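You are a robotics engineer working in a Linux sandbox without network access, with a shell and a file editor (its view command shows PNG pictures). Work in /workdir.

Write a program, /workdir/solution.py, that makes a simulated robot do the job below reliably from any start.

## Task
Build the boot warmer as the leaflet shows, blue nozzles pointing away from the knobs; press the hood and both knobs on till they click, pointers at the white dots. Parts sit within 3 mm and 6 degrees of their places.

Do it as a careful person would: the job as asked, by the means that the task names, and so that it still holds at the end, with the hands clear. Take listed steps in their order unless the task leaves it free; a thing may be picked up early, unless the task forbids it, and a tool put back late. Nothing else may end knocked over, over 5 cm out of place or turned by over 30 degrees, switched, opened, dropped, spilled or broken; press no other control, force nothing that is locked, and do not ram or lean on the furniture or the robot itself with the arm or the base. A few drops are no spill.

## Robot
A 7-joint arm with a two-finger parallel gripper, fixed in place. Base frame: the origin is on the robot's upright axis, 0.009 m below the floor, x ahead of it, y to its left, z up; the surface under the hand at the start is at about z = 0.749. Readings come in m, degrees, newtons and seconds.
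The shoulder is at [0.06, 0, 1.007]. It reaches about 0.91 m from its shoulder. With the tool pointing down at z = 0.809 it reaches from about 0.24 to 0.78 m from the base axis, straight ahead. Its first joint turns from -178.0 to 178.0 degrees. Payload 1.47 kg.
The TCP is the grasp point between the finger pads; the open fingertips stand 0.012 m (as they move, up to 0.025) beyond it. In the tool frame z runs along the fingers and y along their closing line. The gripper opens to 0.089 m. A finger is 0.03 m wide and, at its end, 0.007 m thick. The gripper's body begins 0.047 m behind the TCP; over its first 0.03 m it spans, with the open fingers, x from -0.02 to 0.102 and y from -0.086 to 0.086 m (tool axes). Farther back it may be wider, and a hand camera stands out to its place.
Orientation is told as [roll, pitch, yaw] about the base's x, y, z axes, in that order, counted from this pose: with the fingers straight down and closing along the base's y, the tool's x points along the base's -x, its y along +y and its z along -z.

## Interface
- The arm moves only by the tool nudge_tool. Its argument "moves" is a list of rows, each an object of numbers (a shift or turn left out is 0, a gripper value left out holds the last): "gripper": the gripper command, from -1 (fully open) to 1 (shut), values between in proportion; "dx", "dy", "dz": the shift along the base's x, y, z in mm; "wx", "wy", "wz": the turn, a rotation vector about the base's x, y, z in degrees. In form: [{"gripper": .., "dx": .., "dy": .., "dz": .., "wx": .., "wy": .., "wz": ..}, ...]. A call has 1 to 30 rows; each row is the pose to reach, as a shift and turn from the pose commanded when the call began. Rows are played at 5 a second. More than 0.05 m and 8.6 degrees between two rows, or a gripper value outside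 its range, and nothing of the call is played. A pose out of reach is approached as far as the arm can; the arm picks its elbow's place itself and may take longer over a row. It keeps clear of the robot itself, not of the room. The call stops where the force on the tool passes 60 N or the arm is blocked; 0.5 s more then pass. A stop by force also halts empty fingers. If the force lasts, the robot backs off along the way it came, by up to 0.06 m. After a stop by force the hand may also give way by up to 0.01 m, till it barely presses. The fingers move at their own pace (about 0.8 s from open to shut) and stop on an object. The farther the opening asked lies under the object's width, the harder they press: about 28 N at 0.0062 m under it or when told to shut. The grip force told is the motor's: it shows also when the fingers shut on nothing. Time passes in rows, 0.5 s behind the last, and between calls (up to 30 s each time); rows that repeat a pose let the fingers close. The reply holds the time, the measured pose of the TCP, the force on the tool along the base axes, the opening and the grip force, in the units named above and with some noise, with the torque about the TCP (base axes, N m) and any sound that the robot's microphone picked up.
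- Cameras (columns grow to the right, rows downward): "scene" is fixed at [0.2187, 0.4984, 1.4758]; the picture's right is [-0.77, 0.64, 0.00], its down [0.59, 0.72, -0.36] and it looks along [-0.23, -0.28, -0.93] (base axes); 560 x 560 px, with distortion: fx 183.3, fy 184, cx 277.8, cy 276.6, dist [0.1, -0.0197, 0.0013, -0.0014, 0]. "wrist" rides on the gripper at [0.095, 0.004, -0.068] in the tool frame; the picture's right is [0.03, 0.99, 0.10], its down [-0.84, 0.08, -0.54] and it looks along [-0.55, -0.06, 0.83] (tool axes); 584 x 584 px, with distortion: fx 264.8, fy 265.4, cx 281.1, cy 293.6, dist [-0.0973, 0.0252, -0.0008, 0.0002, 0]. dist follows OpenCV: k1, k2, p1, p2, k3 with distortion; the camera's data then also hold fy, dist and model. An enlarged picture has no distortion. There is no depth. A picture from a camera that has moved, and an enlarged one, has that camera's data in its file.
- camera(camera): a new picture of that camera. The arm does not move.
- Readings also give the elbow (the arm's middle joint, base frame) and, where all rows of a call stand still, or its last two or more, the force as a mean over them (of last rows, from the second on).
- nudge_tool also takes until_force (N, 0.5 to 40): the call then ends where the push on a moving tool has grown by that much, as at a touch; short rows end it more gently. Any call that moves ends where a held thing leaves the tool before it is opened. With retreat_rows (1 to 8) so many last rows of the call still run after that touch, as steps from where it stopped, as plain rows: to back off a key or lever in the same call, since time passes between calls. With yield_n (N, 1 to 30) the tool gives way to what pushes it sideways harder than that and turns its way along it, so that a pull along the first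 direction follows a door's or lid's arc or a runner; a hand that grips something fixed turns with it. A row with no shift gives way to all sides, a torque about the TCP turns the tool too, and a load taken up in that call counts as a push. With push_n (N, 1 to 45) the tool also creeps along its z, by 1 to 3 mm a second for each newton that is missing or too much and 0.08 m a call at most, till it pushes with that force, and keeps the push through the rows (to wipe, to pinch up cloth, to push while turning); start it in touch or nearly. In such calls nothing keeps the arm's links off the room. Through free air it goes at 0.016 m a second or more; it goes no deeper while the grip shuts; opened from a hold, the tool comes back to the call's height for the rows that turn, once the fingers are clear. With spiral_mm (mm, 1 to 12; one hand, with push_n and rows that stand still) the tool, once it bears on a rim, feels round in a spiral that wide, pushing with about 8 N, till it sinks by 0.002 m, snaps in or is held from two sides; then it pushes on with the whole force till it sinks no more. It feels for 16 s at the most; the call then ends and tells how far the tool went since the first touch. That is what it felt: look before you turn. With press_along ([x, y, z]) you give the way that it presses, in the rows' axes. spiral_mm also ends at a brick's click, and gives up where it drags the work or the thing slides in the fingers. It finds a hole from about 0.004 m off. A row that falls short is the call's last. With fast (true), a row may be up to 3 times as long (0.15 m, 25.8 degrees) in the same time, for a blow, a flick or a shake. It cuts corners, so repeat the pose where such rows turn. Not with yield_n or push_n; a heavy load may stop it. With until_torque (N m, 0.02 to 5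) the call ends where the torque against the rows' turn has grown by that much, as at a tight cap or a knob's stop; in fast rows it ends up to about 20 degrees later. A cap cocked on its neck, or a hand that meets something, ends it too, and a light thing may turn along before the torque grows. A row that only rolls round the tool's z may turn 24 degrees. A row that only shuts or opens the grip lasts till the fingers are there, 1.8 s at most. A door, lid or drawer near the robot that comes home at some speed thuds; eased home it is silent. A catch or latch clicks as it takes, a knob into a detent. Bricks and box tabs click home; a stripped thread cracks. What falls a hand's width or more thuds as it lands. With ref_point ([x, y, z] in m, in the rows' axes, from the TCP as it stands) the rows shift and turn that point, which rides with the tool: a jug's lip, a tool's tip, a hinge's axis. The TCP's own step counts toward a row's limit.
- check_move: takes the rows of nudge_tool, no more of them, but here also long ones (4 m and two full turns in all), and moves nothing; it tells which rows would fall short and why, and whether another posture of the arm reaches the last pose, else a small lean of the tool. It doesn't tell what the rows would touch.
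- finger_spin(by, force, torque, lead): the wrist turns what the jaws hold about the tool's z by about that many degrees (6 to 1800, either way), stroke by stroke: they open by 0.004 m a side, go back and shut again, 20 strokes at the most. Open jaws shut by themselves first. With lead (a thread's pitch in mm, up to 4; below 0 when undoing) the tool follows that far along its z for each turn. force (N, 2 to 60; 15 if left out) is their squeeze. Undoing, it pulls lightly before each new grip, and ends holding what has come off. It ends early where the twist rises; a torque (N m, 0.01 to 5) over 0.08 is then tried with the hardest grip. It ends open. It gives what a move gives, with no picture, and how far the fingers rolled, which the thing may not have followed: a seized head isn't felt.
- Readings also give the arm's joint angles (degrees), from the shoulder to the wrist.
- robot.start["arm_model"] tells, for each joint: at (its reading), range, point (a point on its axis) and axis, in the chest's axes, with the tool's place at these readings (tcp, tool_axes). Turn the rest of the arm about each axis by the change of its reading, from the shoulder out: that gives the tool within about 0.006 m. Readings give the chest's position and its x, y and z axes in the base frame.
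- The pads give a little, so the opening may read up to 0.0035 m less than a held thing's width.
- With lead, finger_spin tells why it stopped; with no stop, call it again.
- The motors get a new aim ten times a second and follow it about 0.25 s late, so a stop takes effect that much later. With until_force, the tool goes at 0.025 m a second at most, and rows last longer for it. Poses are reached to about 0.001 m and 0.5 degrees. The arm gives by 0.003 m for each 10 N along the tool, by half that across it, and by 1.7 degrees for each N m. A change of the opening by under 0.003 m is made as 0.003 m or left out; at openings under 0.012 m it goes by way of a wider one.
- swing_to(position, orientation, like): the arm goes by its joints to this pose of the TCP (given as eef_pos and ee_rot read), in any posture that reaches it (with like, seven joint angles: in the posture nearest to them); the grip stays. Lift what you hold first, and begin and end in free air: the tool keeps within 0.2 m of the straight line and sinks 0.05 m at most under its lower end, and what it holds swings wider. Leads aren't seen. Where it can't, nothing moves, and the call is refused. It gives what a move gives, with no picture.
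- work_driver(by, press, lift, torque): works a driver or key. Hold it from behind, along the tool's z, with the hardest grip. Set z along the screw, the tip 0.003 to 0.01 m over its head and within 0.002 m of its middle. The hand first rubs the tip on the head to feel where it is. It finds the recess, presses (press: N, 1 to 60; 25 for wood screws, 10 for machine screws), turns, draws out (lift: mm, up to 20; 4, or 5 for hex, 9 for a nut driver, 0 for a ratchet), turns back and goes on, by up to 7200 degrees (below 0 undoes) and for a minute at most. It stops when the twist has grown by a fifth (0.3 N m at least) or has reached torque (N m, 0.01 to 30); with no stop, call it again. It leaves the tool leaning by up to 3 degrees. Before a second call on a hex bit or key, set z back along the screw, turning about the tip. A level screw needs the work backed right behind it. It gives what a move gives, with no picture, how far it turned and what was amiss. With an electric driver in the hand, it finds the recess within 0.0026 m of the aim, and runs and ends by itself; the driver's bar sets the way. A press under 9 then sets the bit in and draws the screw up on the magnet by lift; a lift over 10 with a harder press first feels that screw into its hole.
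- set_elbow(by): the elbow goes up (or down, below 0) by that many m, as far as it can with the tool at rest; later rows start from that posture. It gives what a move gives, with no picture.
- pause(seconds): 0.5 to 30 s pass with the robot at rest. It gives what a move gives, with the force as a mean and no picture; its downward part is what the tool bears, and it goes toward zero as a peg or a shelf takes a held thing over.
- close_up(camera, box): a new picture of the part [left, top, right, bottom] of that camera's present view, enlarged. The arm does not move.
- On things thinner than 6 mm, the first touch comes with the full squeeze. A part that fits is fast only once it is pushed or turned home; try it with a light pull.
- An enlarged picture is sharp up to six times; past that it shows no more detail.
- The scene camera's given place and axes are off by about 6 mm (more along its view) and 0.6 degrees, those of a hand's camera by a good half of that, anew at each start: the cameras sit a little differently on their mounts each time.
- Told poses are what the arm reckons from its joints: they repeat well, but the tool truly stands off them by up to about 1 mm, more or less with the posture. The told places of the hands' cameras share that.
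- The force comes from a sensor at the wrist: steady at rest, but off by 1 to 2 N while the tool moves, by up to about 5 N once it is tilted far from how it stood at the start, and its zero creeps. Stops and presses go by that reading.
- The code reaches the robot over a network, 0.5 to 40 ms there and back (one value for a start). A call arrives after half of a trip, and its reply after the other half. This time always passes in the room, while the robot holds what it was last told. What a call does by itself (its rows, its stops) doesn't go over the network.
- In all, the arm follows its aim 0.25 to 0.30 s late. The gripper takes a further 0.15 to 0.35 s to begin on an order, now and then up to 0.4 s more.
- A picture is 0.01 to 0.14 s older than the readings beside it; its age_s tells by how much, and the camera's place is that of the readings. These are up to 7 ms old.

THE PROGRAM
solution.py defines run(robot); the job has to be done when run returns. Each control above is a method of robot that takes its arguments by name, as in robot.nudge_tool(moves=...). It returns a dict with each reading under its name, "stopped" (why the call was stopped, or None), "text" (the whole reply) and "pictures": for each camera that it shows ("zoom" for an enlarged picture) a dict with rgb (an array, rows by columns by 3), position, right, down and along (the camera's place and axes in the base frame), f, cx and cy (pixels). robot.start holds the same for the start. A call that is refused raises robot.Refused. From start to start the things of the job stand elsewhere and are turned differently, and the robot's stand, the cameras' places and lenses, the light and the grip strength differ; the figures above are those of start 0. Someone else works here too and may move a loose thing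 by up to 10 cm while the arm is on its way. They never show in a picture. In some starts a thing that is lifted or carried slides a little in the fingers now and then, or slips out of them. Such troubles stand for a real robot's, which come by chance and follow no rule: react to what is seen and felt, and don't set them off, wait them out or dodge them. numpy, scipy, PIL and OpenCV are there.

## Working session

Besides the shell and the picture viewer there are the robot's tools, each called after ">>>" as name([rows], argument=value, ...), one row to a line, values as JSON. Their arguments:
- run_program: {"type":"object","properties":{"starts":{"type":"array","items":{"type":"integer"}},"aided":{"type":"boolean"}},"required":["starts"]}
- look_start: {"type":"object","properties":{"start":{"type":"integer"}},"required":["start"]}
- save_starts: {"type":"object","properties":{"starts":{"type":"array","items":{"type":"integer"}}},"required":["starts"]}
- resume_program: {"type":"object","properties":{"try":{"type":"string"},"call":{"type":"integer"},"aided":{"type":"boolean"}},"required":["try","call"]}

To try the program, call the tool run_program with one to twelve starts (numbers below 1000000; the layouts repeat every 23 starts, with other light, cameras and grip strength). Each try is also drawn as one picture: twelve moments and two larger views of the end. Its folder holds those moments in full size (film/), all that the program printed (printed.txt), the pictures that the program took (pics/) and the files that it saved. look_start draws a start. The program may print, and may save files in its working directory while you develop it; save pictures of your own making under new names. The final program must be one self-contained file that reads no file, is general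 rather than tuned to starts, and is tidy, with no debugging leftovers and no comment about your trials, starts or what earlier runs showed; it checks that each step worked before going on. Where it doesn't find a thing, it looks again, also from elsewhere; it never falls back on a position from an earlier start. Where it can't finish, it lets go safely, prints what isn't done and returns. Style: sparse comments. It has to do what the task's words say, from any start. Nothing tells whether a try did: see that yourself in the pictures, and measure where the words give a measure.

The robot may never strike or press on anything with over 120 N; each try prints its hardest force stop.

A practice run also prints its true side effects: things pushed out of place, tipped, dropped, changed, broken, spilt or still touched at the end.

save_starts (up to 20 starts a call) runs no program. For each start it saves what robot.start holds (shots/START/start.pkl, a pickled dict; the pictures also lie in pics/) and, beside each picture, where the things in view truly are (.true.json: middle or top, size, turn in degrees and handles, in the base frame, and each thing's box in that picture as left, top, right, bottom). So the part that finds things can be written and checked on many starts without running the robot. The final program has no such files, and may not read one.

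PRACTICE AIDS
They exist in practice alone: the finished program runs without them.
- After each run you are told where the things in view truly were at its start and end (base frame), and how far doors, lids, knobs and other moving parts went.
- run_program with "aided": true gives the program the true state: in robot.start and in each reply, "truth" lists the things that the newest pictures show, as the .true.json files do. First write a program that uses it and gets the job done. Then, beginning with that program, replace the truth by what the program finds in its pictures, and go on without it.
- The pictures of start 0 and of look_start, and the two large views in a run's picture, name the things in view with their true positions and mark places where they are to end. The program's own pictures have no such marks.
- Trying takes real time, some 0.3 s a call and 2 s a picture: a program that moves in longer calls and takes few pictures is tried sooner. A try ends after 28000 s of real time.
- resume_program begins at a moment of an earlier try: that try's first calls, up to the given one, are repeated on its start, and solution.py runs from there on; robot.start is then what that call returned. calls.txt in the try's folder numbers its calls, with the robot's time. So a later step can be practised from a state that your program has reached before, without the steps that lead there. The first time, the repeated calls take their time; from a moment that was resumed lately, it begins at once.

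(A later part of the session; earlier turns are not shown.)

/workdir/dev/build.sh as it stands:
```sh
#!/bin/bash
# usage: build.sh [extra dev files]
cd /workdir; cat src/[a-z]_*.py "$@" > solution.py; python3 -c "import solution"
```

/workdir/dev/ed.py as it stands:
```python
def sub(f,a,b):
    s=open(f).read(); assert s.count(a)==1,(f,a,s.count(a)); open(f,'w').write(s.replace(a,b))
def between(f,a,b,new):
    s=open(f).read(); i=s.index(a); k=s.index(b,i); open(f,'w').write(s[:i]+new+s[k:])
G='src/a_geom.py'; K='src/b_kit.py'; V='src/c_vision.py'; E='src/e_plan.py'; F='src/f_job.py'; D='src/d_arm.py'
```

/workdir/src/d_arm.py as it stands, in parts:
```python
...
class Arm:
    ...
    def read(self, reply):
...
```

```bash
cd /workdir && sed -n 331,650p src/f_job.py; cat dev/t_fall.py; cat dev/t_dry.py
```

```text
        part.fit(views, STANDING, 1.5 * MM)
        part.orient(views, STANDING)
        if part.match(views, 0.6 * MM) < 0.45:
            raise Trouble(f'the {part.kind.name} is not where it was')

    def take(self, part, grip, replan):
        """Looks at the part from close by and shuts the fingers on it."""
        arm = self.arm
        arm.set_opening(width_of(part) + FINGER_PLAY)
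        for _ in range(3):
            before = part.pose
            self.travel(backed_off(part.pose @ grip))
            self.inspect(part)
            if distance(before, part.pose) < 0.003 and np.linalg.norm(turn_between(before, part.pose)) < 6:
                break
            grip = replan()
            if grip is None:
                raise Trouble(f'the {part.kind.name} cannot be gripped')
        else:
            raise Trouble(f'the {part.kind.name} does not keep still')
        arm.move(backed_off(part.pose @ grip))
        if not arm.follow([part.pose @ grip], 0.005, until_force=8):
            self.back_off()
            raise Trouble(f'the hand met something at the {part.kind.name}')
        arm.nudge([{'gripper': 1}])
        if abs(arm.opening - width_of(part) + 0.002) > 0.006:
            arm.set_opening(max(arm.opening, width_of(part)) + FINGER_PLAY)
            self.back_off()
            raise Trouble(f'the fingers missed the {part.kind.name}')
        arm.holding = part.handled = True
        self.bench.loose.remove(part)
        self.held, self.grip, self.misses = part, grip, 0

    def pick(self):
        part, grip = self.next_part()
        self.take(part, grip, lambda: self.grip_for(part))
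        self.arm.move(shifted(self.arm.tool, LIFT * UP), 0.008)

    def back_off(self):
        self.arm.move(backed_off(self.arm.tool), 0.012)

    def release(self, fall=0.0):
        """Opens the fingers and draws them off the part, which sinks by fall."""
        arm = self.arm
        self.held.pose = shifted(self.held_pose(), -fall * UP)
        self.bench.loose.append(self.held)
        hooked = self.held.kind is BOOT and fall > 0.002 and abs(self.grip[1, 1]) > 0.4     # a finger lies under its mouth
        roomy = hooked and np.isfinite(self.bench.rate(arm.tool[None], hand_boxes(FULL_OPENING, arm.opening), self.held)[0])
        arm.set_opening(FULL_OPENING if roomy else arm.opening + FINGER_PLAY)
        if hooked:
            arm.shift((fall + 0.003) * (arm.tool[:3, 2] / arm.tool[2, 2] - UP))
        self.back_off()

    # ---- placing

    def held_pose(self):
        return self.arm.tool @ np.linalg.inv(self.grip)

    def measure_grip(self, view):
        """Sees how the part sits in the fingers, where it may have slid or tipped; returns how sure that is."""
        def fitted(x, z, tip, spin, sunk):
            guess = Part(part.kind, pads @ offset((x, 0, z, 0, tip, 0)) @ in_pads @ upright(-sunk * MM * UP, spin), part.scale)
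            guess.fit([view], (1.5, 0.7, 2, 1.5, 3, 3), 2 * MM, tool[:3, :3])
            change = np.linalg.inv(pads) @ guess.pose @ np.linalg.inv(in_pads)
            doubt = np.linalg.norm(np.r_[change[:3, 3] * (12, 0, 6), turn_between(np.eye(4), change)[1] / 150])
            return guess.match([view], 0.4 * MM) - min(doubt, 0.15), guess.pose

        part, tool = self.held, self.arm.tool
        pads = tool @ frame((0, 0, 0.012))
        in_pads = np.linalg.inv(pads) @ self.held_pose()
        options = []
        for starts in (grid([0], (0, 4, 8, 12), [0], spins_to_try(part.kind), [0]),
                       grid((-4, 0, 4), (-1, 2, 6, 10), (-16, -8, -3, 3, 8, 16), [0], [0]),
                       grid([0], [0], range(-14, 15, 7), [0], np.arange(12, 0.7 * part.kind.height, 4))):
            if all(merit < 0.8 for merit, _ in options):
                options += [fitted(*start) for start in starts]
        _, part.pose = max(options, key=lambda option: option[0])
        self.grip = np.linalg.inv(part.pose) @ tool
        return part.match([view], 0.4 * MM)

    def measure_seat(self, seat, views):
        bench = self.bench
        self.mask(views, [self.held.skin])
        shape, pivot = assembly(bench.filled), bench.seat_pose(seat)
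        base = sized(np.linalg.inv(pivot) @ bench.base, bench.scale)
        x = align(shape, views, lambda x: [pivot @ offset(x) @ base] * len(views), (2, 2, 0.3, 0.05, 0.05, 0.5), 6)
        if agreement(views, shape, pivot @ offset(x) @ base, 0.6 * MM) < 0.35:
            raise Trouble('the base is not where it was')
        return pivot @ offset(x)

    def aim(self, goal):
        """The tool pose that puts the held part at the goal; a round part keeps its spin."""
        if not self.held.kind.keyed:
            goal = goal @ upright((0, 0, 0), heading(self.held_pose()[:3, 0] @ goal[:3, :3]))
        return goal @ self.grip

    def deliver(self):
        bench, part = self.bench, self.held
        seat = self.seat_for(part) if self.misses < 2 else None
        way, end = best_way(bench, part, seat, lambda way: plan_end(bench, part, self.grip, way), AWKWARD - 2)
        if not way:
            raise Trouble(f'there was no room for the {part.kind.name}')
        return self.place(end, seat) if way.final else self.put_down(end)

    def put_down(self, end):
        arm, part = self.arm, self.held
        self.travel(shifted(end @ self.grip, HOVER * UP))
        part.pose = self.held_pose()
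        self.measure_grip(self.camera.look(part.skin))
        down = self.aim(end)
        if arm.follow([shifted(down, 0.008 * UP)], 0.005, until_force=6):
            arm.follow([shifted(down, -0.002 * UP)], 0.001, until_force=4)
        part.restaged, part.pose = True, self.held_pose()
        self.release(min(part.skin[:, 2].min() - self.bench.level, 0.01))
        if part.tilt < 40:
            part.pose = upright((*part.pose[:2, 3], self.bench.level), heading(part.pose[:3, 0]))

    def place(self, end, seat):
        arm, part = self.arm, self.held
        entry = part.kind.entry * part.scale * MM
        short = round(distance(end, self.bench.seat_pose(seat)), 4)
        self.travel(shifted(end @ self.grip, (entry + HOVER - short) * UP))
        part.pose = expected = self.held_pose()
        views = [self.camera.look(np.r_[part.skin, self.bench.on_base(seat[1] + 25 * spokes(8))]), self.camera.look()]
        sure = self.measure_grip(views[0]) > SURE - 0.15 * (seat in self.doubted)
        if not sure or np.linalg.norm(turn_between(part.pose, expected)) > 25:
            self.doubted.add(seat)
            raise Trouble(f'the {part.kind.name} hangs loose in the fingers')
        if distance(part.pose, expected) > 0.004 or np.linalg.norm(turn_between(part.pose, expected)) > 5:
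            self.misses += 0.5
            return      # it has moved in the fingers, so the way to the seat is planned again
        goal = self.measure_seat(seat, views)
        home = self.aim(goal)
        ready = shifted(home, (entry + 0.004) * UP)
        arm.move(ready, 0.005, until_force=8)
        arm.settle(ready, np.linalg.inv(self.grip)[:3, 3])
        if self.insert(home, goal, short):
            self.release(short)
            self.pressed = self.pressed | {seat} if arm.clicked else self.pressed - {seat}
            self.secure(part, seat, goal)
        else:
            self.misses += 1
            arm.move(shifted(ready, HOVER * UP), 0.01)

    def insert(self, home, goal, short):
        """Feels the held part onto its seat, as far as the grip can push it or short of that; False if it misses."""
        def rise():
            return self.held_pose()[2, 3] - goal[2, 3] - short

        arm, kind = self.arm, self.held.kind
        rim = (kind.entry - 1.8) * self.held.scale * MM - short
        idle, arm.clicked = arm.force, False
        if arm.follow([shifted(home, (short or -0.009) * UP)], 0.002, until_force=5) and not short:
            return False
        for feel_round in (False, True):
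            if feel_round:
                arm.nudge([{'dz': 0}] * 3, push_n=9, spiral_mm=3, press_along=[0, 0, -1])
            if rise() > (3 if kind.clicks else 1) * MM:
                arm.press(idle, rise() + 0.002, 12, lambda push: (short or push > 3) and rise() < MM)
            if rise() < rim:
                return True
        return False

    def secure(self, part, seat, goal):
        """Checks a part that stands on its seat, and presses or turns it till it is right."""
        for _ in range(5):
            self.measure_seated(part, goal)
            _, rise, turn = part.error(goal)
            proud = seat not in self.pressed and (part.kind.clicks or rise > 0.0015)
            if not part.stands_on(goal):
                return
            if part.tilt > ASKEW:
                self.turn_on_seat(part, goal)
            elif proud and part.kind is BOOT:
                return
            elif proud:
                if self.press_home(part, goal):
                    self.pressed.add(seat)
            elif abs(turn) > 3.2:
                pops = self.arm.pops
                self.turn_on_seat(part, goal)
                if self.arm.pops > pops:
                    self.pressed.discard(seat)
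            else:
                self.bench.loose.remove(part)
                self.bench.filled.append(seat)
                return

    def measure_seated(self, part, goal):
        views = [self.camera.look(np.r_[part.skin, Part(part.kind, goal, part.scale).skin])]
        askew = Part(part.kind, part.pose, part.scale)
        askew.fit(views, (1, 1, 2, 4, 4, 6), 1.5 * MM)
        start = goal @ upright((0, 0, 0), heading(part.pose[:3, 0] @ goal[:3, :3]))
        part.slide_onto(views, [start], np.arange(0, part.kind.entry + 4, 0.5)[:, None] * MM * UP)
        part.fit_turned(views, (0.3, 0.3, 2, 1, 1, 6), 1.5 * MM)
        if askew.match(views, 0.6 * MM) > part.match(views, 0.6 * MM) + 0.15:
            part.pose = askew.pose
        if part.match(views, 0.6 * MM) < 0.4:
            raise Trouble(f'the {part.kind.name} is not on its seat')

    def press_home(self, part, goal):
        """Presses on the part's top with shut fingers; True once it has clicked or is felt to be home."""
        arm, kind = self.arm, part.kind
        above = (kind.height * part.scale * MM + fingertip(0)) * UP
        poses = np.array([frame(goal[:3, 3] + above, tool_axes(*way)) for way in grid(np.arange(0, 360, 15), (0, -12, -24))])
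        costs = self.bench.rate(poses, hand_boxes(0), part) + 40 * (1 + poses[:, 2, 2])
        if not np.isfinite(costs).any():
            raise Trouble(f'there is no room to press the {kind.name}')
        home = poses[costs.argmin()]

        def rise():
            return arm.tool[2, 3] - home[2, 3]

        start = shifted(home, (part.pose[2, 3] - goal[2, 3] + 0.005) * UP)
        self.travel(shifted(start, 0.015 * UP))
        arm.set_opening(0)
        arm.move(start, 0.005)
        idle, arm.clicked = arm.force, False
        arm.follow([shifted(home, -0.004 * UP)], 0.0015, until_force=5)
        push = arm.press(idle, rise() + 0.003, HARDEST_PRESS, lambda push: arm.clicked if kind.clicks else push > 8 and rise() < 0.3 * MM)
        done = arm.clicked if kind.clicks and push < HARDEST_PRESS - 5 else rise() < 0.0024
        self.back_off()
        return done

    def turn_on_seat(self, part, goal):
        """Grips a part on its seat, rights it and turns it the right way."""
        def grip():
            return plan_grip(self.bench, part, Way([goal], 0, keyed=True))[1]

        first = grip()
        if first is None:
            raise Trouble(f'there is no room to turn the {part.kind.name}')
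        self.take(part, first, grip)
        self.measure_grip(self.camera.look(part.skin))
        _, rise, turn = part.error(goal)
        end = shifted(goal, rise * UP) if part.tilt > ASKEW else part.pose @ upright((0, 0, 0), -turn)
        self.arm.follow([self.aim(end @ upright((0, 0, 0), angle)) for angle in spaced(turn, 0.0, 2)], 0.001)
        self.release()

    # ---- the whole

    def open_seats(self):
        """The seats of the first step that isn't complete."""
        return next(filter(None, ([seat for seat in step if seat not in self.bench.filled] for step in STEPS)), [])

    def advance(self):
        """Takes one part a step further."""
        if not self.arm.holding:
            for seat, part in itertools.product(self.open_seats(), self.bench.loose):
                goal = self.bench.seat_pose(seat)
                if part.kind is seat[0] and part.stands_on(goal) and not part.handled and self.close_views(part):
                    part.handled = True
                    return self.secure(part, seat, goal)
            self.pick()
        self.deliver()

    def build(self):
        """Works till a survey finds every seat filled, or till nothing is gained any more."""
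        known, best, setbacks, tries = False, 0, 0, 0
        while setbacks < 8 and tries < 26:
            try:
                if not known or not self.open_seats():
                    self.let_go()
                    self.survey((0, 0, 1, -1)[setbacks % 4])
                    known = True
                    if not self.open_seats():
                        return
                self.advance()
            except (Trouble, self.robot.Refused) as trouble:
                print(f'Looking again: {trouble}.')
                known, setbacks = False, setbacks + 1
            tries += 1
            if len(self.bench.filled) > best:
                best, setbacks, tries = len(self.bench.filled), 0, 0

    def let_go(self):
        """Sets the held part down as it hangs in the fingers: on a bare place, or else on what is under it."""
        arm, bench, part = self.arm, self.bench, self.held
        if not arm.holding:
            return
        part.pose = self.held_pose()
        if self.measure_grip(self.camera.look(part.skin)) < SURE:
            part.pose = frame(apply(arm.tool, fingertip(arm.opening) * UP), DOWN_AXES)      # at worst, it dangles
            self.grip = np.linalg.inv(part.pose) @ arm.tool
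        boxes = working_boxes(part)
        foot = np.r_[part.middle[:2], lowest(arm.tool[None], boxes, self.load())[0] - 0.01]
        under = np.r_[foot[:2], bench.level]
        if bench.room_at(under[None], part)[0] < 0.04 or np.isinf(bench.rate(shifted(arm.tool, under - foot)[None], boxes)[0]):
            for spot in bench.free_spots(part):
                poses = frame(spot) @ SPINS @ shifted(arm.tool, -foot)
                costs = bench.rate(poses, boxes)
                if np.isfinite(costs).any():
                    with contextlib.suppress(NoWay):
                        self.travel(shifted(poses[costs.argmin()], LIFT * UP))
                        break
        depth = lowest(arm.tool[None], boxes, NO_LOAD)[0] - bench.level - 0.003
        arm.follow([shifted(arm.tool, -depth * UP)], 0.003, until_force=4)
        self.release()

    def withdraw(self):
        for radius in (0.4, 0.34, 0.46):
            try:
                self.let_go()
                return self.travel(self.lookout(radius, self.kin.polar(self.arm.tool[:3, 3])[1]))
            except (Trouble, self.robot.Refused) as trouble:
                print(f'While withdrawing: {trouble}.')


def run(robot):
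    job = Job(robot)
    try:
        job.build()
    finally:
        job.withdraw()
    left = [seat[0].name for seat in SEATS if seat not in job.bench.filled]
    print(f'Not fitted: {", ".join(left)}.' if left else 'The boot warmer is built.')
# planner test on randomly fallen parts
exec(open('/workdir/dev/t_dry.py').read())
from scipy.spatial import Delaunay
rng=np.random.default_rng(int(sys.argv[1])); N=int(sys.argv[2]); only=sys.argv[3:] 
R=Run('014_start46'); j0=R.job(R.idx('inspect')[0]); rel=np.linalg.inv(j0.bench.base)@j0.bench.leaflet
def short(k): return k.name.split()[k in (PIPE,FILTER,HOOD)][:2]
IMS=[]
for it in range(N):
    n=rng.choice(list(LAY)); j=mk(n); B=j.bench; s=B.scale; j.arm.tool=j.lookout(.4,j.kin.polar(B.base[:3,3])[1]); j.arm.joints=j.kin.solve(j.arm.tool)[0][0]
    while True:
        i=rng.integers(15); k=SEATS[i][0]
        if not only or short(k) in only: break
    for seat in SEATS[:i+1]:
        c=[p for p in B.loose if p.kind is seat[0]]
        if c: B.loose.remove(max(c,key=lambda p:j.kin.polar(p.middle)[0]))
    B.filled=SEATS[:i]
    att=(lying(k)[1:4 if k is BOOT else 2]*2+([rotation(y=180)] if k in (HOOD,CARTRIDGE,*KNOBS) else [])); a=att[rng.integers(len(att))]
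    P=B.places(.01,.28,.78,60); P=P[Delaunay(np.array(B.footings)[:,:2]).find_simplex(P[:,:2])>=0]
    mode=rng.choice([0,1,2,2])
    while True:
        q=P[rng.integers(len(P))] if mode<2 else B.on_base((rng.uniform(-140,140),rng.uniform(-75,75),DECK))
        yaw=rng.uniform(0,360) if mode!=1 else heading(B.base[:3,0])+90*rng.integers(4)+rng.normal()*3
        p=Part(k,shifted(resting(k,rotation(z=yaw)@a@rotation(z=0 if k is BOOT else rng.uniform(0,360)),s),q),s)
        def hit():
            l=apply(np.linalg.inv(sized(B.base,s)),p.skin)
            return ((abs(l[:,:2])<(150,85)).all(1)&(l[:,2]<55)).any() or any(((np.hypot(l[:,0]-x,l[:,1]-y)<r)&(l[:,2]<t)).any() for x,y,r,t in BOSSES) or any(cdist(p.skin,o.skin).min()<.002 for o in B.parts() if np.linalg.norm(o.middle-p.middle)<.12) or p.holds(B.obstacles()).any()
        if hit(): continue
        if mode==2: break
        u=unit(np.cross(p.pose[:3,2]+rng.normal(size=3)*.01,UP))*.002
        for _ in range(40):
            p.pose=shifted(p.pose,u)
            if hit(): p.pose=shifted(p.pose,-u); break
        else: continue
        break
    gap=cdist(p.skin[::5],B.obstacles()[::2]).min()
    B.loose.append(p); t0=time.time(); r,b=j.kin.polar(p.middle)
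    o=['m%d'%mode+'L%d %s%d tilt%.0f r%.2f b%.0f ax%.0f gap%.0f:'%(n,short(k),i,p.tilt,r,b,wrap(heading(p.pose[:3,2])-b),gap*1e3)]
    p0=p.pose; dry(j,o,i+1)
    if len(B.filled)<=i: o.append('LOOP')
    if 'NO' in o[-1] or 'LOOP' in o[-1]:
        im=np.zeros((240,330,3),np.uint8)
        for pts,col in ((B.obstacles(p),None),(p.skin,(0,0,255))):
            L=apply(np.linalg.inv(B.base),pts); L=L[np.argsort(L[:,2])]; ok=(abs(L[:,0])<.41)&(abs(L[:,1])<.29); L=L[ok]
            im[(120-L[:,1]*400).astype(int),(165+L[:,0]*400).astype(int)]=col or np.clip(90+L[:,2:]*1500,0,255)
        cv2.putText(im,' '.join(o[0].split()[:3]),(3,14),0,.5,(0,255,255),1); IMS.append(im); pickle.dump(IMS,open(f'/tmp/ims{sys.argv[1]}.pkl','wb'))
    print(*o,'%.0fs'%(time.time()-t0),flush=True)
# planner-only run of the whole job on stored layouts
exec(open('/workdir/dev/ev.py').read())
LAY=pickle.load(open('/workdir/dev/lay.pkl','rb'))
def short(k): return k.name.split()[k in (PIPE,FILTER,HOOD)][:2]
def mk(n):
    st,state=LAY[n]; j=Job(Fake(st)); b=j.bench
    b.base,b.scale,b.level,b.leaflet,b.loose,b.filled,b.footings,j.held,j.grip,j.arm.tool,j.arm.joints,j.arm.opening,j.arm.holding=unpack(state); j.calibrated=True
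    return j
def go(j,goal,o):
    a=j.arm; t=time.time()
    try: up,sw,down=j.bench.route(a.tool,a.joints,goal,hand_boxes(a.opening),j.load()); 
    except NoWay: o.append('NOWAY')
    else:
        if len(up)+len(down)>4: o.append('wind%d+%d/%.0fs'%(len(up),len(down),time.time()-t))
    a.tool=goal; a.joints=j.kin.solve(goal)[0][0]
def dry(j,o,stop=15):
    b,a=j.bench,j.arm
    for _ in range(26):
        if len(b.filled)>=stop or o.count('PUSH')>3 or (stop<15 and len(o)>10): break
        j.shove=lambda p,s,by: (go(j,shifted(s,STAND_OFF*UP),o),setattr(p,'pose',shifted(p.pose,by)),setattr(a,'tool',shifted(s,by+STAND_OFF*UP)))
        try: p,g=j.next_part()
        except Trouble as e:
            o.append('PUSH' if 'pushed' in str(e) else 'NOPART')
            if 'pushed' in str(e): continue
            break
        a.opening=width_of(p)+FINGER_PLAY; c=b.rate((p.pose@g)[None],working_boxes(p),p)[0]
        go(j,backed_off(p.pose@g),o)
        b.loose.remove(p); j.held,j.grip,a.holding,a.opening=p,g,True,width_of(p); a.tool=shifted(p.pose@g,LIFT*UP)
        seat=j.seat_for(p)
        way,end=best_way(b,p,seat,lambda way: plan_end(b,p,g,way),AWKWARD-2)
        if way is None: o.append('NOEND'); break
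        go(j,shifted(end@g,(HOVER+way.final*p.kind.entry*p.scale*MM)*UP),o)
        a.holding=False; p.pose=end; a.tool=backed_off(end@g); a.joints=j.kin.solve(a.tool)[0][0]
        if way.final: b.filled.append(seat)
        else: p.restaged=True; p.pose=shifted(p.pose,(b.level-p.skin[:,2].min())*UP); b.loose.append(p)
        if c>1.3 or not way.final: o.append('%s%s%.1f'%(short(p.kind),'' if way.final else '>',c))
if __name__=='__main__' and len(sys.argv)>1 and sys.argv[0].endswith('t_dry.py'):
  for n in map(int,sys.argv[1:]):
    j=mk(n); o=[]; t=time.time(); dry(j,o)
    print(n,'L%d'%(n%23),len(j.bench.filled),*o,'%.0fs'%(time.time()-t),flush=True)
```

```bash
cd /workdir && cp -r src dev/src_bak2 && dev/build.sh dev/dbg.py && export OMP_NUM_THREADS=1 OPENBLAS_NUM_THREADS=1; (python dev/t_dry.py 74 80 81 59 83 84 85 86 87 88 89 90 > /tmp/d1.txt 2>&1 &); python dev/t_dry.py 91 92 93 94 95 96 97 98 99 100 101 102 > /tmp/d2.txt 2>&1; sleep 20; cat /tmp/d1.txt /tmp/d2.txt
```

```text
74 L5 15 bo>0.7 23s
80 L11 15 23s
81 L12 15 gl1.4 bo>0.5 24s
59 L13 15 25s
83 L14 15 24s
84 L15 15 bo>0.6 27s
85 L16 15 he1.5 27s
86 L17 15 23s
87 L18 15 gl1.9 bo1.4 22s
88 L19 15 24s
89 L20 15 ti1.5 24s
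90 L21 15 22s
91 L22 15 23s
92 L0 15 24s
93 L1 15 bo>0.6 27s
94 L2 15 he1.6 bo1.4 24s
95 L3 15 bo>0.4 24s
96 L4 15 bo>0.7 24s
97 L5 15 bo>0.8 25s
98 L6 15 he1.7 24s
99 L7 15 24s
100 L8 15 24s
101 L9 15 bo2.1 bo>0.9 22s
102 L10 15 bo>0.6 24s
```

```bash
cd /workdir && export OMP_NUM_THREADS=1 OPENBLAS_NUM_THREADS=1; (timeout 500 python dev/t_fall.py 11 30 bo > /tmp/f1.txt 2>&1 &); timeout 500 python dev/t_fall.py 12 30 bo > /tmp/f2.txt 2>&1; cat /tmp/f1.txt /tmp/f2.txt
```

```text
m0L102 bo13 tilt92 r0.72 b57 ax104 gap3: 3s
m2L102 bo14 tilt92 r0.49 b48 ax55 gap2: bo>1.2 bo1.8 7s
m2L102 bo14 tilt92 r0.60 b32 ax179 gap3: bo>2.2 2s
m1L71 bo13 tilt92 r0.57 b33 ax-37 gap5: bo>1.1 6s
m1L61 bo14 tilt92 r0.44 b62 ax58 gap4: bo>2.8 6s
m0L91 bo14 tilt92 r0.41 b62 ax99 gap3: bo>1.5 2s
m2L80 bo13 tilt61 r0.52 b53 ax152 gap1: bo1.9 2s
m0L77 bo14 tilt92 r0.58 b35 ax-124 gap5: bo>2.6 6s
m2L81 bo14 tilt92 r0.50 b37 ax66 gap2: bo>2.6 2s
m2L60 bo14 tilt92 r0.67 b-57 ax134 gap2: pi>0.3 pi>0.6 PUSH bo>0.5 bo>2.0 bo>0.4 bo>0.4 bo>0.4 bo>0.4 bo>0.4 bo>0.4 bo>0.4 bo>0.4 bo>0.4 bo>0.4 bo>0.4 bo>0.4 bo>0.4 bo>0.4 bo>0.4 bo>0.4 bo>0.4 bo>0.4 bo>0.4 bo>0.4 bo>0.4 LOOP 102s
m2L76 bo14 tilt92 r0.40 b53 ax129 gap2: bo>1.6 2s
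m2L75 bo14 tilt61 r0.69 b41 ax-158 gap3: bo>2.2 6s
m2L102 bo13 tilt61 r0.47 b32 ax-32 gap4: 1s
m0L84 bo13 tilt61 r0.63 b21 ax-119 gap6: bo2.0 2s
m0L60 bo13 tilt92 r0.47 b-41 ax92 gap6: bo>1.5 7s
m2L67 bo13 tilt92 r0.59 b44 ax-122 gap2: gl>1.0 pi>2.9 pi>0.3 pi>0.4 bo>0.9 bo>0.7 bo>0.8 bo>0.8 bo>0.8 bo>0.8 LOOP 117s
m0L70 bo14 tilt92 r0.42 b34 ax93 gap3: bo>2.2 7s
m0L83 bo14 tilt61 r0.74 b-62 ax118 gap3: pi>0.3 pi>0.4 gl>1.1 pi>0.4 PUSH bo>1.5 bo>0.4 bo>0.4 bo>0.4 bo>0.4 bo>0.4 bo>0.4 bo>0.4 bo>0.4 bo>0.4 bo>0.4 bo>0.4 bo>0.4 bo>0.4 bo>0.4 bo>0.4 bo>0.4 bo>0.4 bo>0.4 bo>0.4 bo>0.4 LOOP 114s
m1L95 bo14 tilt92 r0.76 b54 ax173 gap10: pi>0.3 bo>2.1 bo>1.1 bo>0.5 bo>0.5 bo>0.5 bo>0.5 bo>0.5 bo>0.5 bo>0.5 bo>0.5 bo>0.5 bo>0.5 bo>0.5 bo>0.5 bo>0.5 bo>0.5 bo>0.5 bo>0.5 bo>0.5 bo>0.5 bo>0.5 bo>0.5 bo>0.5 bo>0.5 bo>0.5 LOOP 40s
m2L74 bo14 tilt61 r0.50 b14 ax-0 gap3: PUSH bo3.2 37s
m1L59 bo13 tilt92 r0.71 b11 ax-169 gap3: bo1.4 1s
m0L76 bo14 tilt61 r0.55 b82 ax-12 gap9: bo2.5 2s
m0L78 bo14 tilt61 r0.52 b37 ax97 gap5: 1s
m0L80 bo13 tilt92 r0.47 b77 ax-56 gap3: bo>0.6 6s
m0L49 bo14 tilt61 r0.46 b58 ax67 gap5: bo2.3 1s
m1L49 bo13 tilt92 r0.73 b71 ax-113 gap5: 4s
m2L58 bo13 tilt92 r0.57 b27 ax38 gap2: bo>1.7 7s
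m2L96 bo13 tilt61 r0.60 b34 ax-25 gap3: PUSH 32s
m1L88 bo13 tilt92 r0.42 b33 ax120 gap5: bo>3.7 2s
m2L59 bo14 tilt92 r0.40 b26 ax129 gap2: bo>1.2 18s
m0L49 bo14 tilt92 r0.61 b80 ax-48 gap4: bo>1.1 7s
m2L61 bo14 tilt61 r0.51 b24 ax97 gap1: PUSH 33s
m0L60 bo14 tilt92 r0.74 b-35 ax87 gap4: bo>1.4 2s
m1L88 bo13 tilt92 r0.44 b68 ax171 gap3: bo2.0 1s
m2L77 bo13 tilt61 r0.46 b54 ax179 gap2: 2s
m2L85 bo14 tilt92 r0.41 b-5 ax165 gap1: bo>2.4 2s
m0L61 bo14 tilt61 r0.68 b20 ax126 gap4: bo1.6 3s
m2L65 bo13 tilt92 r0.51 b32 ax88 gap2: bo>1.3 7s
m2L65 bo14 tilt92 r0.60 b31 ax-31 gap2: gl>1.0 pi>2.7 PUSH bo>1.5 bo>1.6 bo>0.6 bo>0.6 bo>0.6 bo>0.6 bo>0.6 bo>0.6 bo>0.6 bo>0.6 bo>0.6 bo>0.6 bo>0.6 bo>0.6 bo>0.6 bo>0.6 bo>0.6 bo>0.6 bo>0.6 bo>0.6 bo>0.6 bo>0.6 bo>0.6 LOOP 115s
m0L68 bo13 tilt61 r0.41 b62 ax90 gap3: bo1.7 1s
m0L86 bo14 tilt92 r0.43 b58 ax112 gap4: PUSH bo1.6 24s
m2L78 bo13 tilt61 r0.61 b59 ax-103 gap2: PUSH bo2.4 39s
m0L99 bo14 tilt61 r0.75 b59 ax-88 gap3: NOPART LOOP 12s
m2L100 bo14 tilt92 r0.45 b52 ax-126 gap2: bo>0.4 2s
m2L89 bo14 tilt92 r0.45 b-6 ax61 gap1: bo>2.3 bo1.8 7s
m0L49 bo13 tilt61 r0.63 b45 ax169 gap6: bo1.5 2s
m0L79 bo13 tilt92 r0.63 b30 ax-147 gap9: bo>1.7 3s
m0L71 bo13 tilt92 r0.75 b-0 ax-153 gap8: bo>1.4 2s
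m1L87 bo13 tilt92 r0.50 b12 ax86 gap3: bo>1.8 3s
m2L96 bo14 tilt61 r0.63 b31 ax106 gap2: PUSH 37s
```

```bash
cd /workdir && grep -n "trapped" src/*.py && python - <<'E'
exec(open('dev/ed.py').read())
sub(F,"        arm.holding = part.handled = True\n","        arm.holding, part.handled, part.trapped = True, True, False\n")
s=open('dev/t_dry.py').read()
s=s.replace("b.loose.remove(p); j.held","b.loose.remove(p); p.trapped=False; j.held")
open('dev/t_dry.py','w').write(s)
E
dev/build.sh dev/dbg.py; export OMP_NUM_THREADS=1 OPENBLAS_NUM_THREADS=1; (timeout 560 python dev/t_fall.py 11 20 bo > /tmp/f1.txt 2>&1 &); timeout 560 python dev/t_fall.py 13 200 > /tmp/f2.txt 2>&1; cat /tmp/f1.txt | grep -E "pi>|NO|LOOP"; echo; wc -l /tmp/f2.txt; grep -E "NO|LOOP" /tmp/f2.txt
```

```text
src/c_vision.py:290:        self.trapped = False
src/e_plan.py:52:        return [part for part in self.loose if part.trapped or (abs(apply(inverse, part.skin)[:, :2]) < (135, 72)).all(1).any()]
src/f_job.py:290:                part.trapped = True
m2L60 bo14 tilt92 r0.67 b-57 ax134 gap2: pi>0.3 pi>0.6 PUSH bo>0.5 85s
m2L67 bo13 tilt92 r0.59 b44 ax-122 gap2: gl>1.0 pi>2.9 pi>0.3 pi>0.4 bo>0.9 113s
m0L83 bo14 tilt61 r0.74 b-62 ax118 gap3: pi>0.3 pi>0.4 gl>1.1 pi>0.4 PUSH bo>1.5 86s
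m1L95 bo14 tilt92 r0.76 b54 ax173 gap10: pi>0.3 bo>2.1 19s

28 /tmp/f2.txt
m2L76 bo14 tilt61 r0.57 b70 ax9 gap4: PUSH pi>0.3 PUSH PUSH PUSH LOOP 95s
```

```bash
cd /workdir && grep -n "trapped" src/*.py && cat dev/x_drop.py && cat dev/dbg.py && pgrep -af t_fall; dev/build.sh dev/dbg.py && wc -l solution.py
```

```text
src/c_vision.py:290:        self.trapped = False
src/e_plan.py:52:        return [part for part in self.loose if part.trapped or (abs(apply(inverse, part.skin)[:, :2]) < (135, 72)).all(1).any()]
src/f_job.py:290:                part.trapped = True
src/f_job.py:360:        arm.holding, part.handled, part.trapped = True, True, False


# ---- practice only: open the fingers at a random moment of a carry
_nudge = Arm.nudge
DR = {'rng': None, 'at': None}
def nudge(self, rows, **o):
    if DR['rng'] is None: DR['rng'] = np.random.default_rng(int(self.robot.start['pictures']['wrist']['rgb'].sum()))
    if not self.holding: DR['at'] = None
    elif DR['at'] is None: DR['at'] = DR['rng'].uniform(3, 32) if DR['rng'].random() < .38 else 1e9
    if self.holding and not o:
        DR['at'] -= len(rows)
        if DR['at'] < 0:
            rows = rows[:int(len(rows) + DR['at']) + 1]; rows[-1] = dict(rows[-1], gripper=float(1 - 2 * (self.opening + .012) / FULL_OPENING)); rows.append(rows[-1]); self.holding = False
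            _nudge(self, rows); p = J['job'].held_pose(); b = J['job'].bench
            print('FORCED', J['job'].held.kind.name, (apply(np.linalg.inv(b.base), p[:3, 3]) * 1e3).round()); raise Trouble('D')
    _nudge(self, rows, **o)
Arm.nudge = nudge


# ---- dev instrumentation
import pickle, time, traceback, sys, re
np.set_printoptions(precision=2, suppress=True, linewidth=170)
LOG = []; EV = []; J = {}
class Tap:
    def __init__(s, r): s.r = r; s.start = r.start; s.Refused = r.Refused; s.n = 0; s.t = 0; s.truth = r.start.get('truth')
    def __getattr__(s, name):
        def f(**kw):
            s.n += 1
            try: r = getattr(s.r, name)(**kw)
            except s.Refused as e: print('  REFUSED', s.n, name, e); raise
            s.t = r.get('time_s', s.t); s.truth = r.get('truth') or s.truth
            if 'eef_pos' in r:
                opts = {k: v for k, v in kw.items() if k not in ('moves', 'position', 'orientation', 'like', 'press_along')}
                extra = ' | '.join(l for l in r['text'].split('\n') if l and not re.match(r'(time_s|eef_pos|ee_rot|force|mean force|wrist_torque|opening|gripper_force|joint|elbow|chest|stops so)', l))
                LOG.append((s.n, name, opts, {k: v for k, v in r.items() if k not in ('pictures', 'truth')}))
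                if r['stopped'] and opts.get('until_force', 8) > 6 or 'push_n' in opts or re.search('heard|sound|click|thud|short', extra):
                    print('    #%d t%.0f %s p%s F%s o%.1f %s' % (s.n, s.t, opts, np.array(r['eef_pos']) * 1e3, np.array(r.get('mean force', r['force'])), r['opening'] * 1e3, re.sub('; the commanded.*','',extra).replace('the force on the tool changed by as much as was asked','touch')[:200]))
            return r
        return f
_vi = View.__init__
def vi(self, picture, *a, **k):
    _vi(self, picture, *a, **k); self.picture = picture; self.n = J['tap'].n if J else 0
View.__init__ = vi
def pack(o):
    if isinstance(o, View): return ('VIEW', dict(o.picture, rgb=cv2.imencode('.png', o.picture['rgb'])[1]), np.linalg.inv(o.told) @ o.pose, o.hand, o.warmth, o.n)
    if isinstance(o, Part): return ('PART', o.kind.name, o.pose.copy(), o.scale)
    if isinstance(o, Kind): return ('KIND', o.name)
    if isinstance(o, (list, tuple)): return type(o)(pack(x) for x in o)
    return o
def state():
    j = J['job']; b = j.bench
    return pack([b.base, b.scale, b.level, b.leaflet, list(b.loose), list(b.filled), list(b.footings), j.held, j.grip, j.arm.tool, j.arm.joints, j.arm.opening, j.arm.holding])
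_look = HandCamera.look
def look(self, *a, **k):
    v = _look(self, *a, **k); EV.append((sys._getframe(1).f_code.co_name, pack(v), state(), J['tap'].truth)); J['view'] = v; return v
HandCamera.look = look
def six(a, b):
    d = np.linalg.inv(a) @ b; return np.r_[d[:3, 3] / MM, turn_between(np.eye(4), d)]
def hook(cls, name, before=None, after=None):
    f = getattr(cls, name, None)
    if f is None: return
    def g(self, *a, **k):
        t = time.process_time(); m = before(self, *a) if before else None; r = None
        try:
            r = f(self, *a, **k); return r
        finally:
            if after:
                o = after(self, m, r, *a)
                if o is not None: print('  %s #%d %s [%.0fs]' % (name, J['tap'].n, o, time.process_time() - t))
    setattr(cls, name, g)
_ag = agreement
def agreement(*a): J['ag'] = _ag(*a); return J['ag']
_ch = choose
def choose(c, w, l):
    r = _ch(c, w, l); print('  choose', ' '.join('%s%s%.2f' % (p.kind.name.split()[p.kind in (PIPE, FILTER, HOOD)][:2], '' if p.tilt < 20 else '~', m) for m, p in c if p in r[0]) + ' miss ' + str([k.name for k in r[1]]) + ' next ' + ' '.join('%s%.2f' % (p.kind.name[:6], m) for m, p in sorted(c, key=lambda x: -x[0]) if m > .33 and not any(p.overlaps(o) for o in r[0]))[:70]); return r
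hook(Job, 'adopt_base', None, lambda s, m, r, *a: '%s base %s yaw %.1f s %.4f err %s n%d' % (r, s.bench.base[:3, 3] * 1e3, heading(s.bench.base[:3, 0]), s.bench.scale, six(np.eye(4), s.camera.error), len(a[0])))
hook(Job, 'locate_parts', None, lambda s, m, r, *a: 'loose %d filled %d' % (len(s.bench.loose), len(s.bench.filled)) + (' NO LEAFLET' if s.bench.leaflet is None else ''))
hook(Job, 'confirm', None, lambda s, m, r, k, c: '%s %s %s' % (k.name, r, r and ('at %s tilt %.0f m%.2f' % (s.bench.loose[-1].middle * 1e3, s.bench.loose[-1].tilt, J['ag']))))
hook(Job, 'next_part', None, lambda s, m, r, *a: r and '== %s r%.2f b%.0f tilt %.0f%s t%.0f' % (r[0].kind.name, *s.kin.polar(r[0].middle), np.degrees(np.arctan2(-r[1][2, 0], -r[1][2, 2])), 'M' * int(abs(r[1][2, 1]) > .05), J['tap'].t))
hook(Job, 'inspect', lambda s, p: p.pose, lambda s, m, r, p: '%s m%.2f' % (six(m, p.pose), J['ag']))
hook(Job, 'measure_grip', lambda s, *a: s.grip, lambda s, m, r, v: '%s m%.2f' % (-six(m, s.grip), s.held.match([v], .4 * MM)))
hook(Job, 'measure_seat', lambda s, seat, v: s.bench.seat_pose(seat), lambda s, m, r, seat, v: '%s %s m%.2f' % (seat[1], r is not None and six(m, r), J['ag']))
hook(Job, 'insert', None, lambda s, m, r, home, goal, short: '%s foot %s click %s q%s' % (r, six(goal, s.held_pose())[:3], s.arm.clicked, s.arm.joints.round()))
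hook(Job, 'measure_seated', None, lambda s, m, r, p, g: '%s %s tilt %.1f m%.2f' % (p.kind.name, np.array(p.error(g)) * (1e3, 1e3, 1), p.tilt, J['ag']))
hook(Job, 'press_home', None, lambda s, m, r, p, g: '%s click %s' % (r, s.arm.clicked))
hook(Arm, 'press', lambda s, *a: s.tool[2, 3], lambda s, m, r, *a: 'F %s sank %.1f of %.1f' % (r and round(r), (m - s.tool[2, 3]) * 1e3, a[1] * 1e3))
for name in ('turn_on_seat', 'shove', 'let_go', 'make_room'): hook(Job, name, None, lambda s, m, r, *a: str(r))
hook(Job, 'put_down', None, lambda s, m, r, e: 'at %s tilt %.0f' % (s.held.middle * 1e3, s.held.tilt))
_er = Part.error
def er(p, g): J['er'] = _er(p, g); return J['er']
Part.error = er
hook(Job, 'in_place', None, lambda s, m, r, seat, v: J.setdefault('rv', []).append('%s%s%.2f/%.0f' % (seat[0].name[:2], '' if r else '!', J['ag'], J['er'][2])))
hook(Job, 'review', None, lambda s, m, r, v: ' '.join(J.pop('rv', [])) or None)
def run(robot):
    J['tap'] = tap = Tap(robot); J['job'] = job = Job(tap); t = time.process_time()
    for f in (job.build, job.withdraw):
        try: f()
        except Exception: traceback.print_exc(file=sys.stdout)
    pickle.dump(({k: v for k, v in robot.start.items() if k != 'pictures'}, EV, LOG, state()), open('ev.pkl', 'wb'))
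    try: v = verdict(job)
    except Exception as e: v = 'no verdict %r' % e
    print(' ' * 2500 + '\nEND filled %d calls %d t %.0f cpu %.0f | %s | %s' % (len(job.bench.filled), tap.n, tap.t, time.process_time() - t, v, '; '.join(J['tr'])[:300]))
def ti(self, *a): J.setdefault('tr', []).append(str(a[0]).replace('the ', '')[:34]); Exception.__init__(self, *a)
Trouble.__init__ = ti
def verdict(job):
    J.setdefault('tr', [])
    if not J['tap'].truth: return ''
    T = [x for e in EV[-7:] for x in e[3]]; b = [x for x in T if x['name'] == 'blower base'][-1]; s = b['size'][0] / .3
    def tpose(x):
        P = upright(np.r_[x['centre'][:2], x['foot_top_z'][0]], x['yaw']); return P @ frame((0, -.0114 * s, 0)) if x['name'] == 'boot nozzle' else P
    out = []; worst = np.zeros(3)
    for k, place in SEATS:
        g = tpose(b) @ frame(np.array(place) * s * MM); c = [six(g, tpose(x)) for x in T if x['name'] == k.name]
        if not c: out.append(k.name + ' unseen'); continue
        e = min(c, key=lambda e: np.linalg.norm(e[:3])); e = np.array([np.hypot(*e[:2]), e[2], e[5] * k.keyed]); worst = np.maximum(worst, abs(e))
        if (abs(e) > (2.4, 2, 3)).any(): out.append('%s %s' % (k.name, e))
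    return 'worst %s %s' % (worst, ' '.join(out)[:90])
2192 solution.py
```

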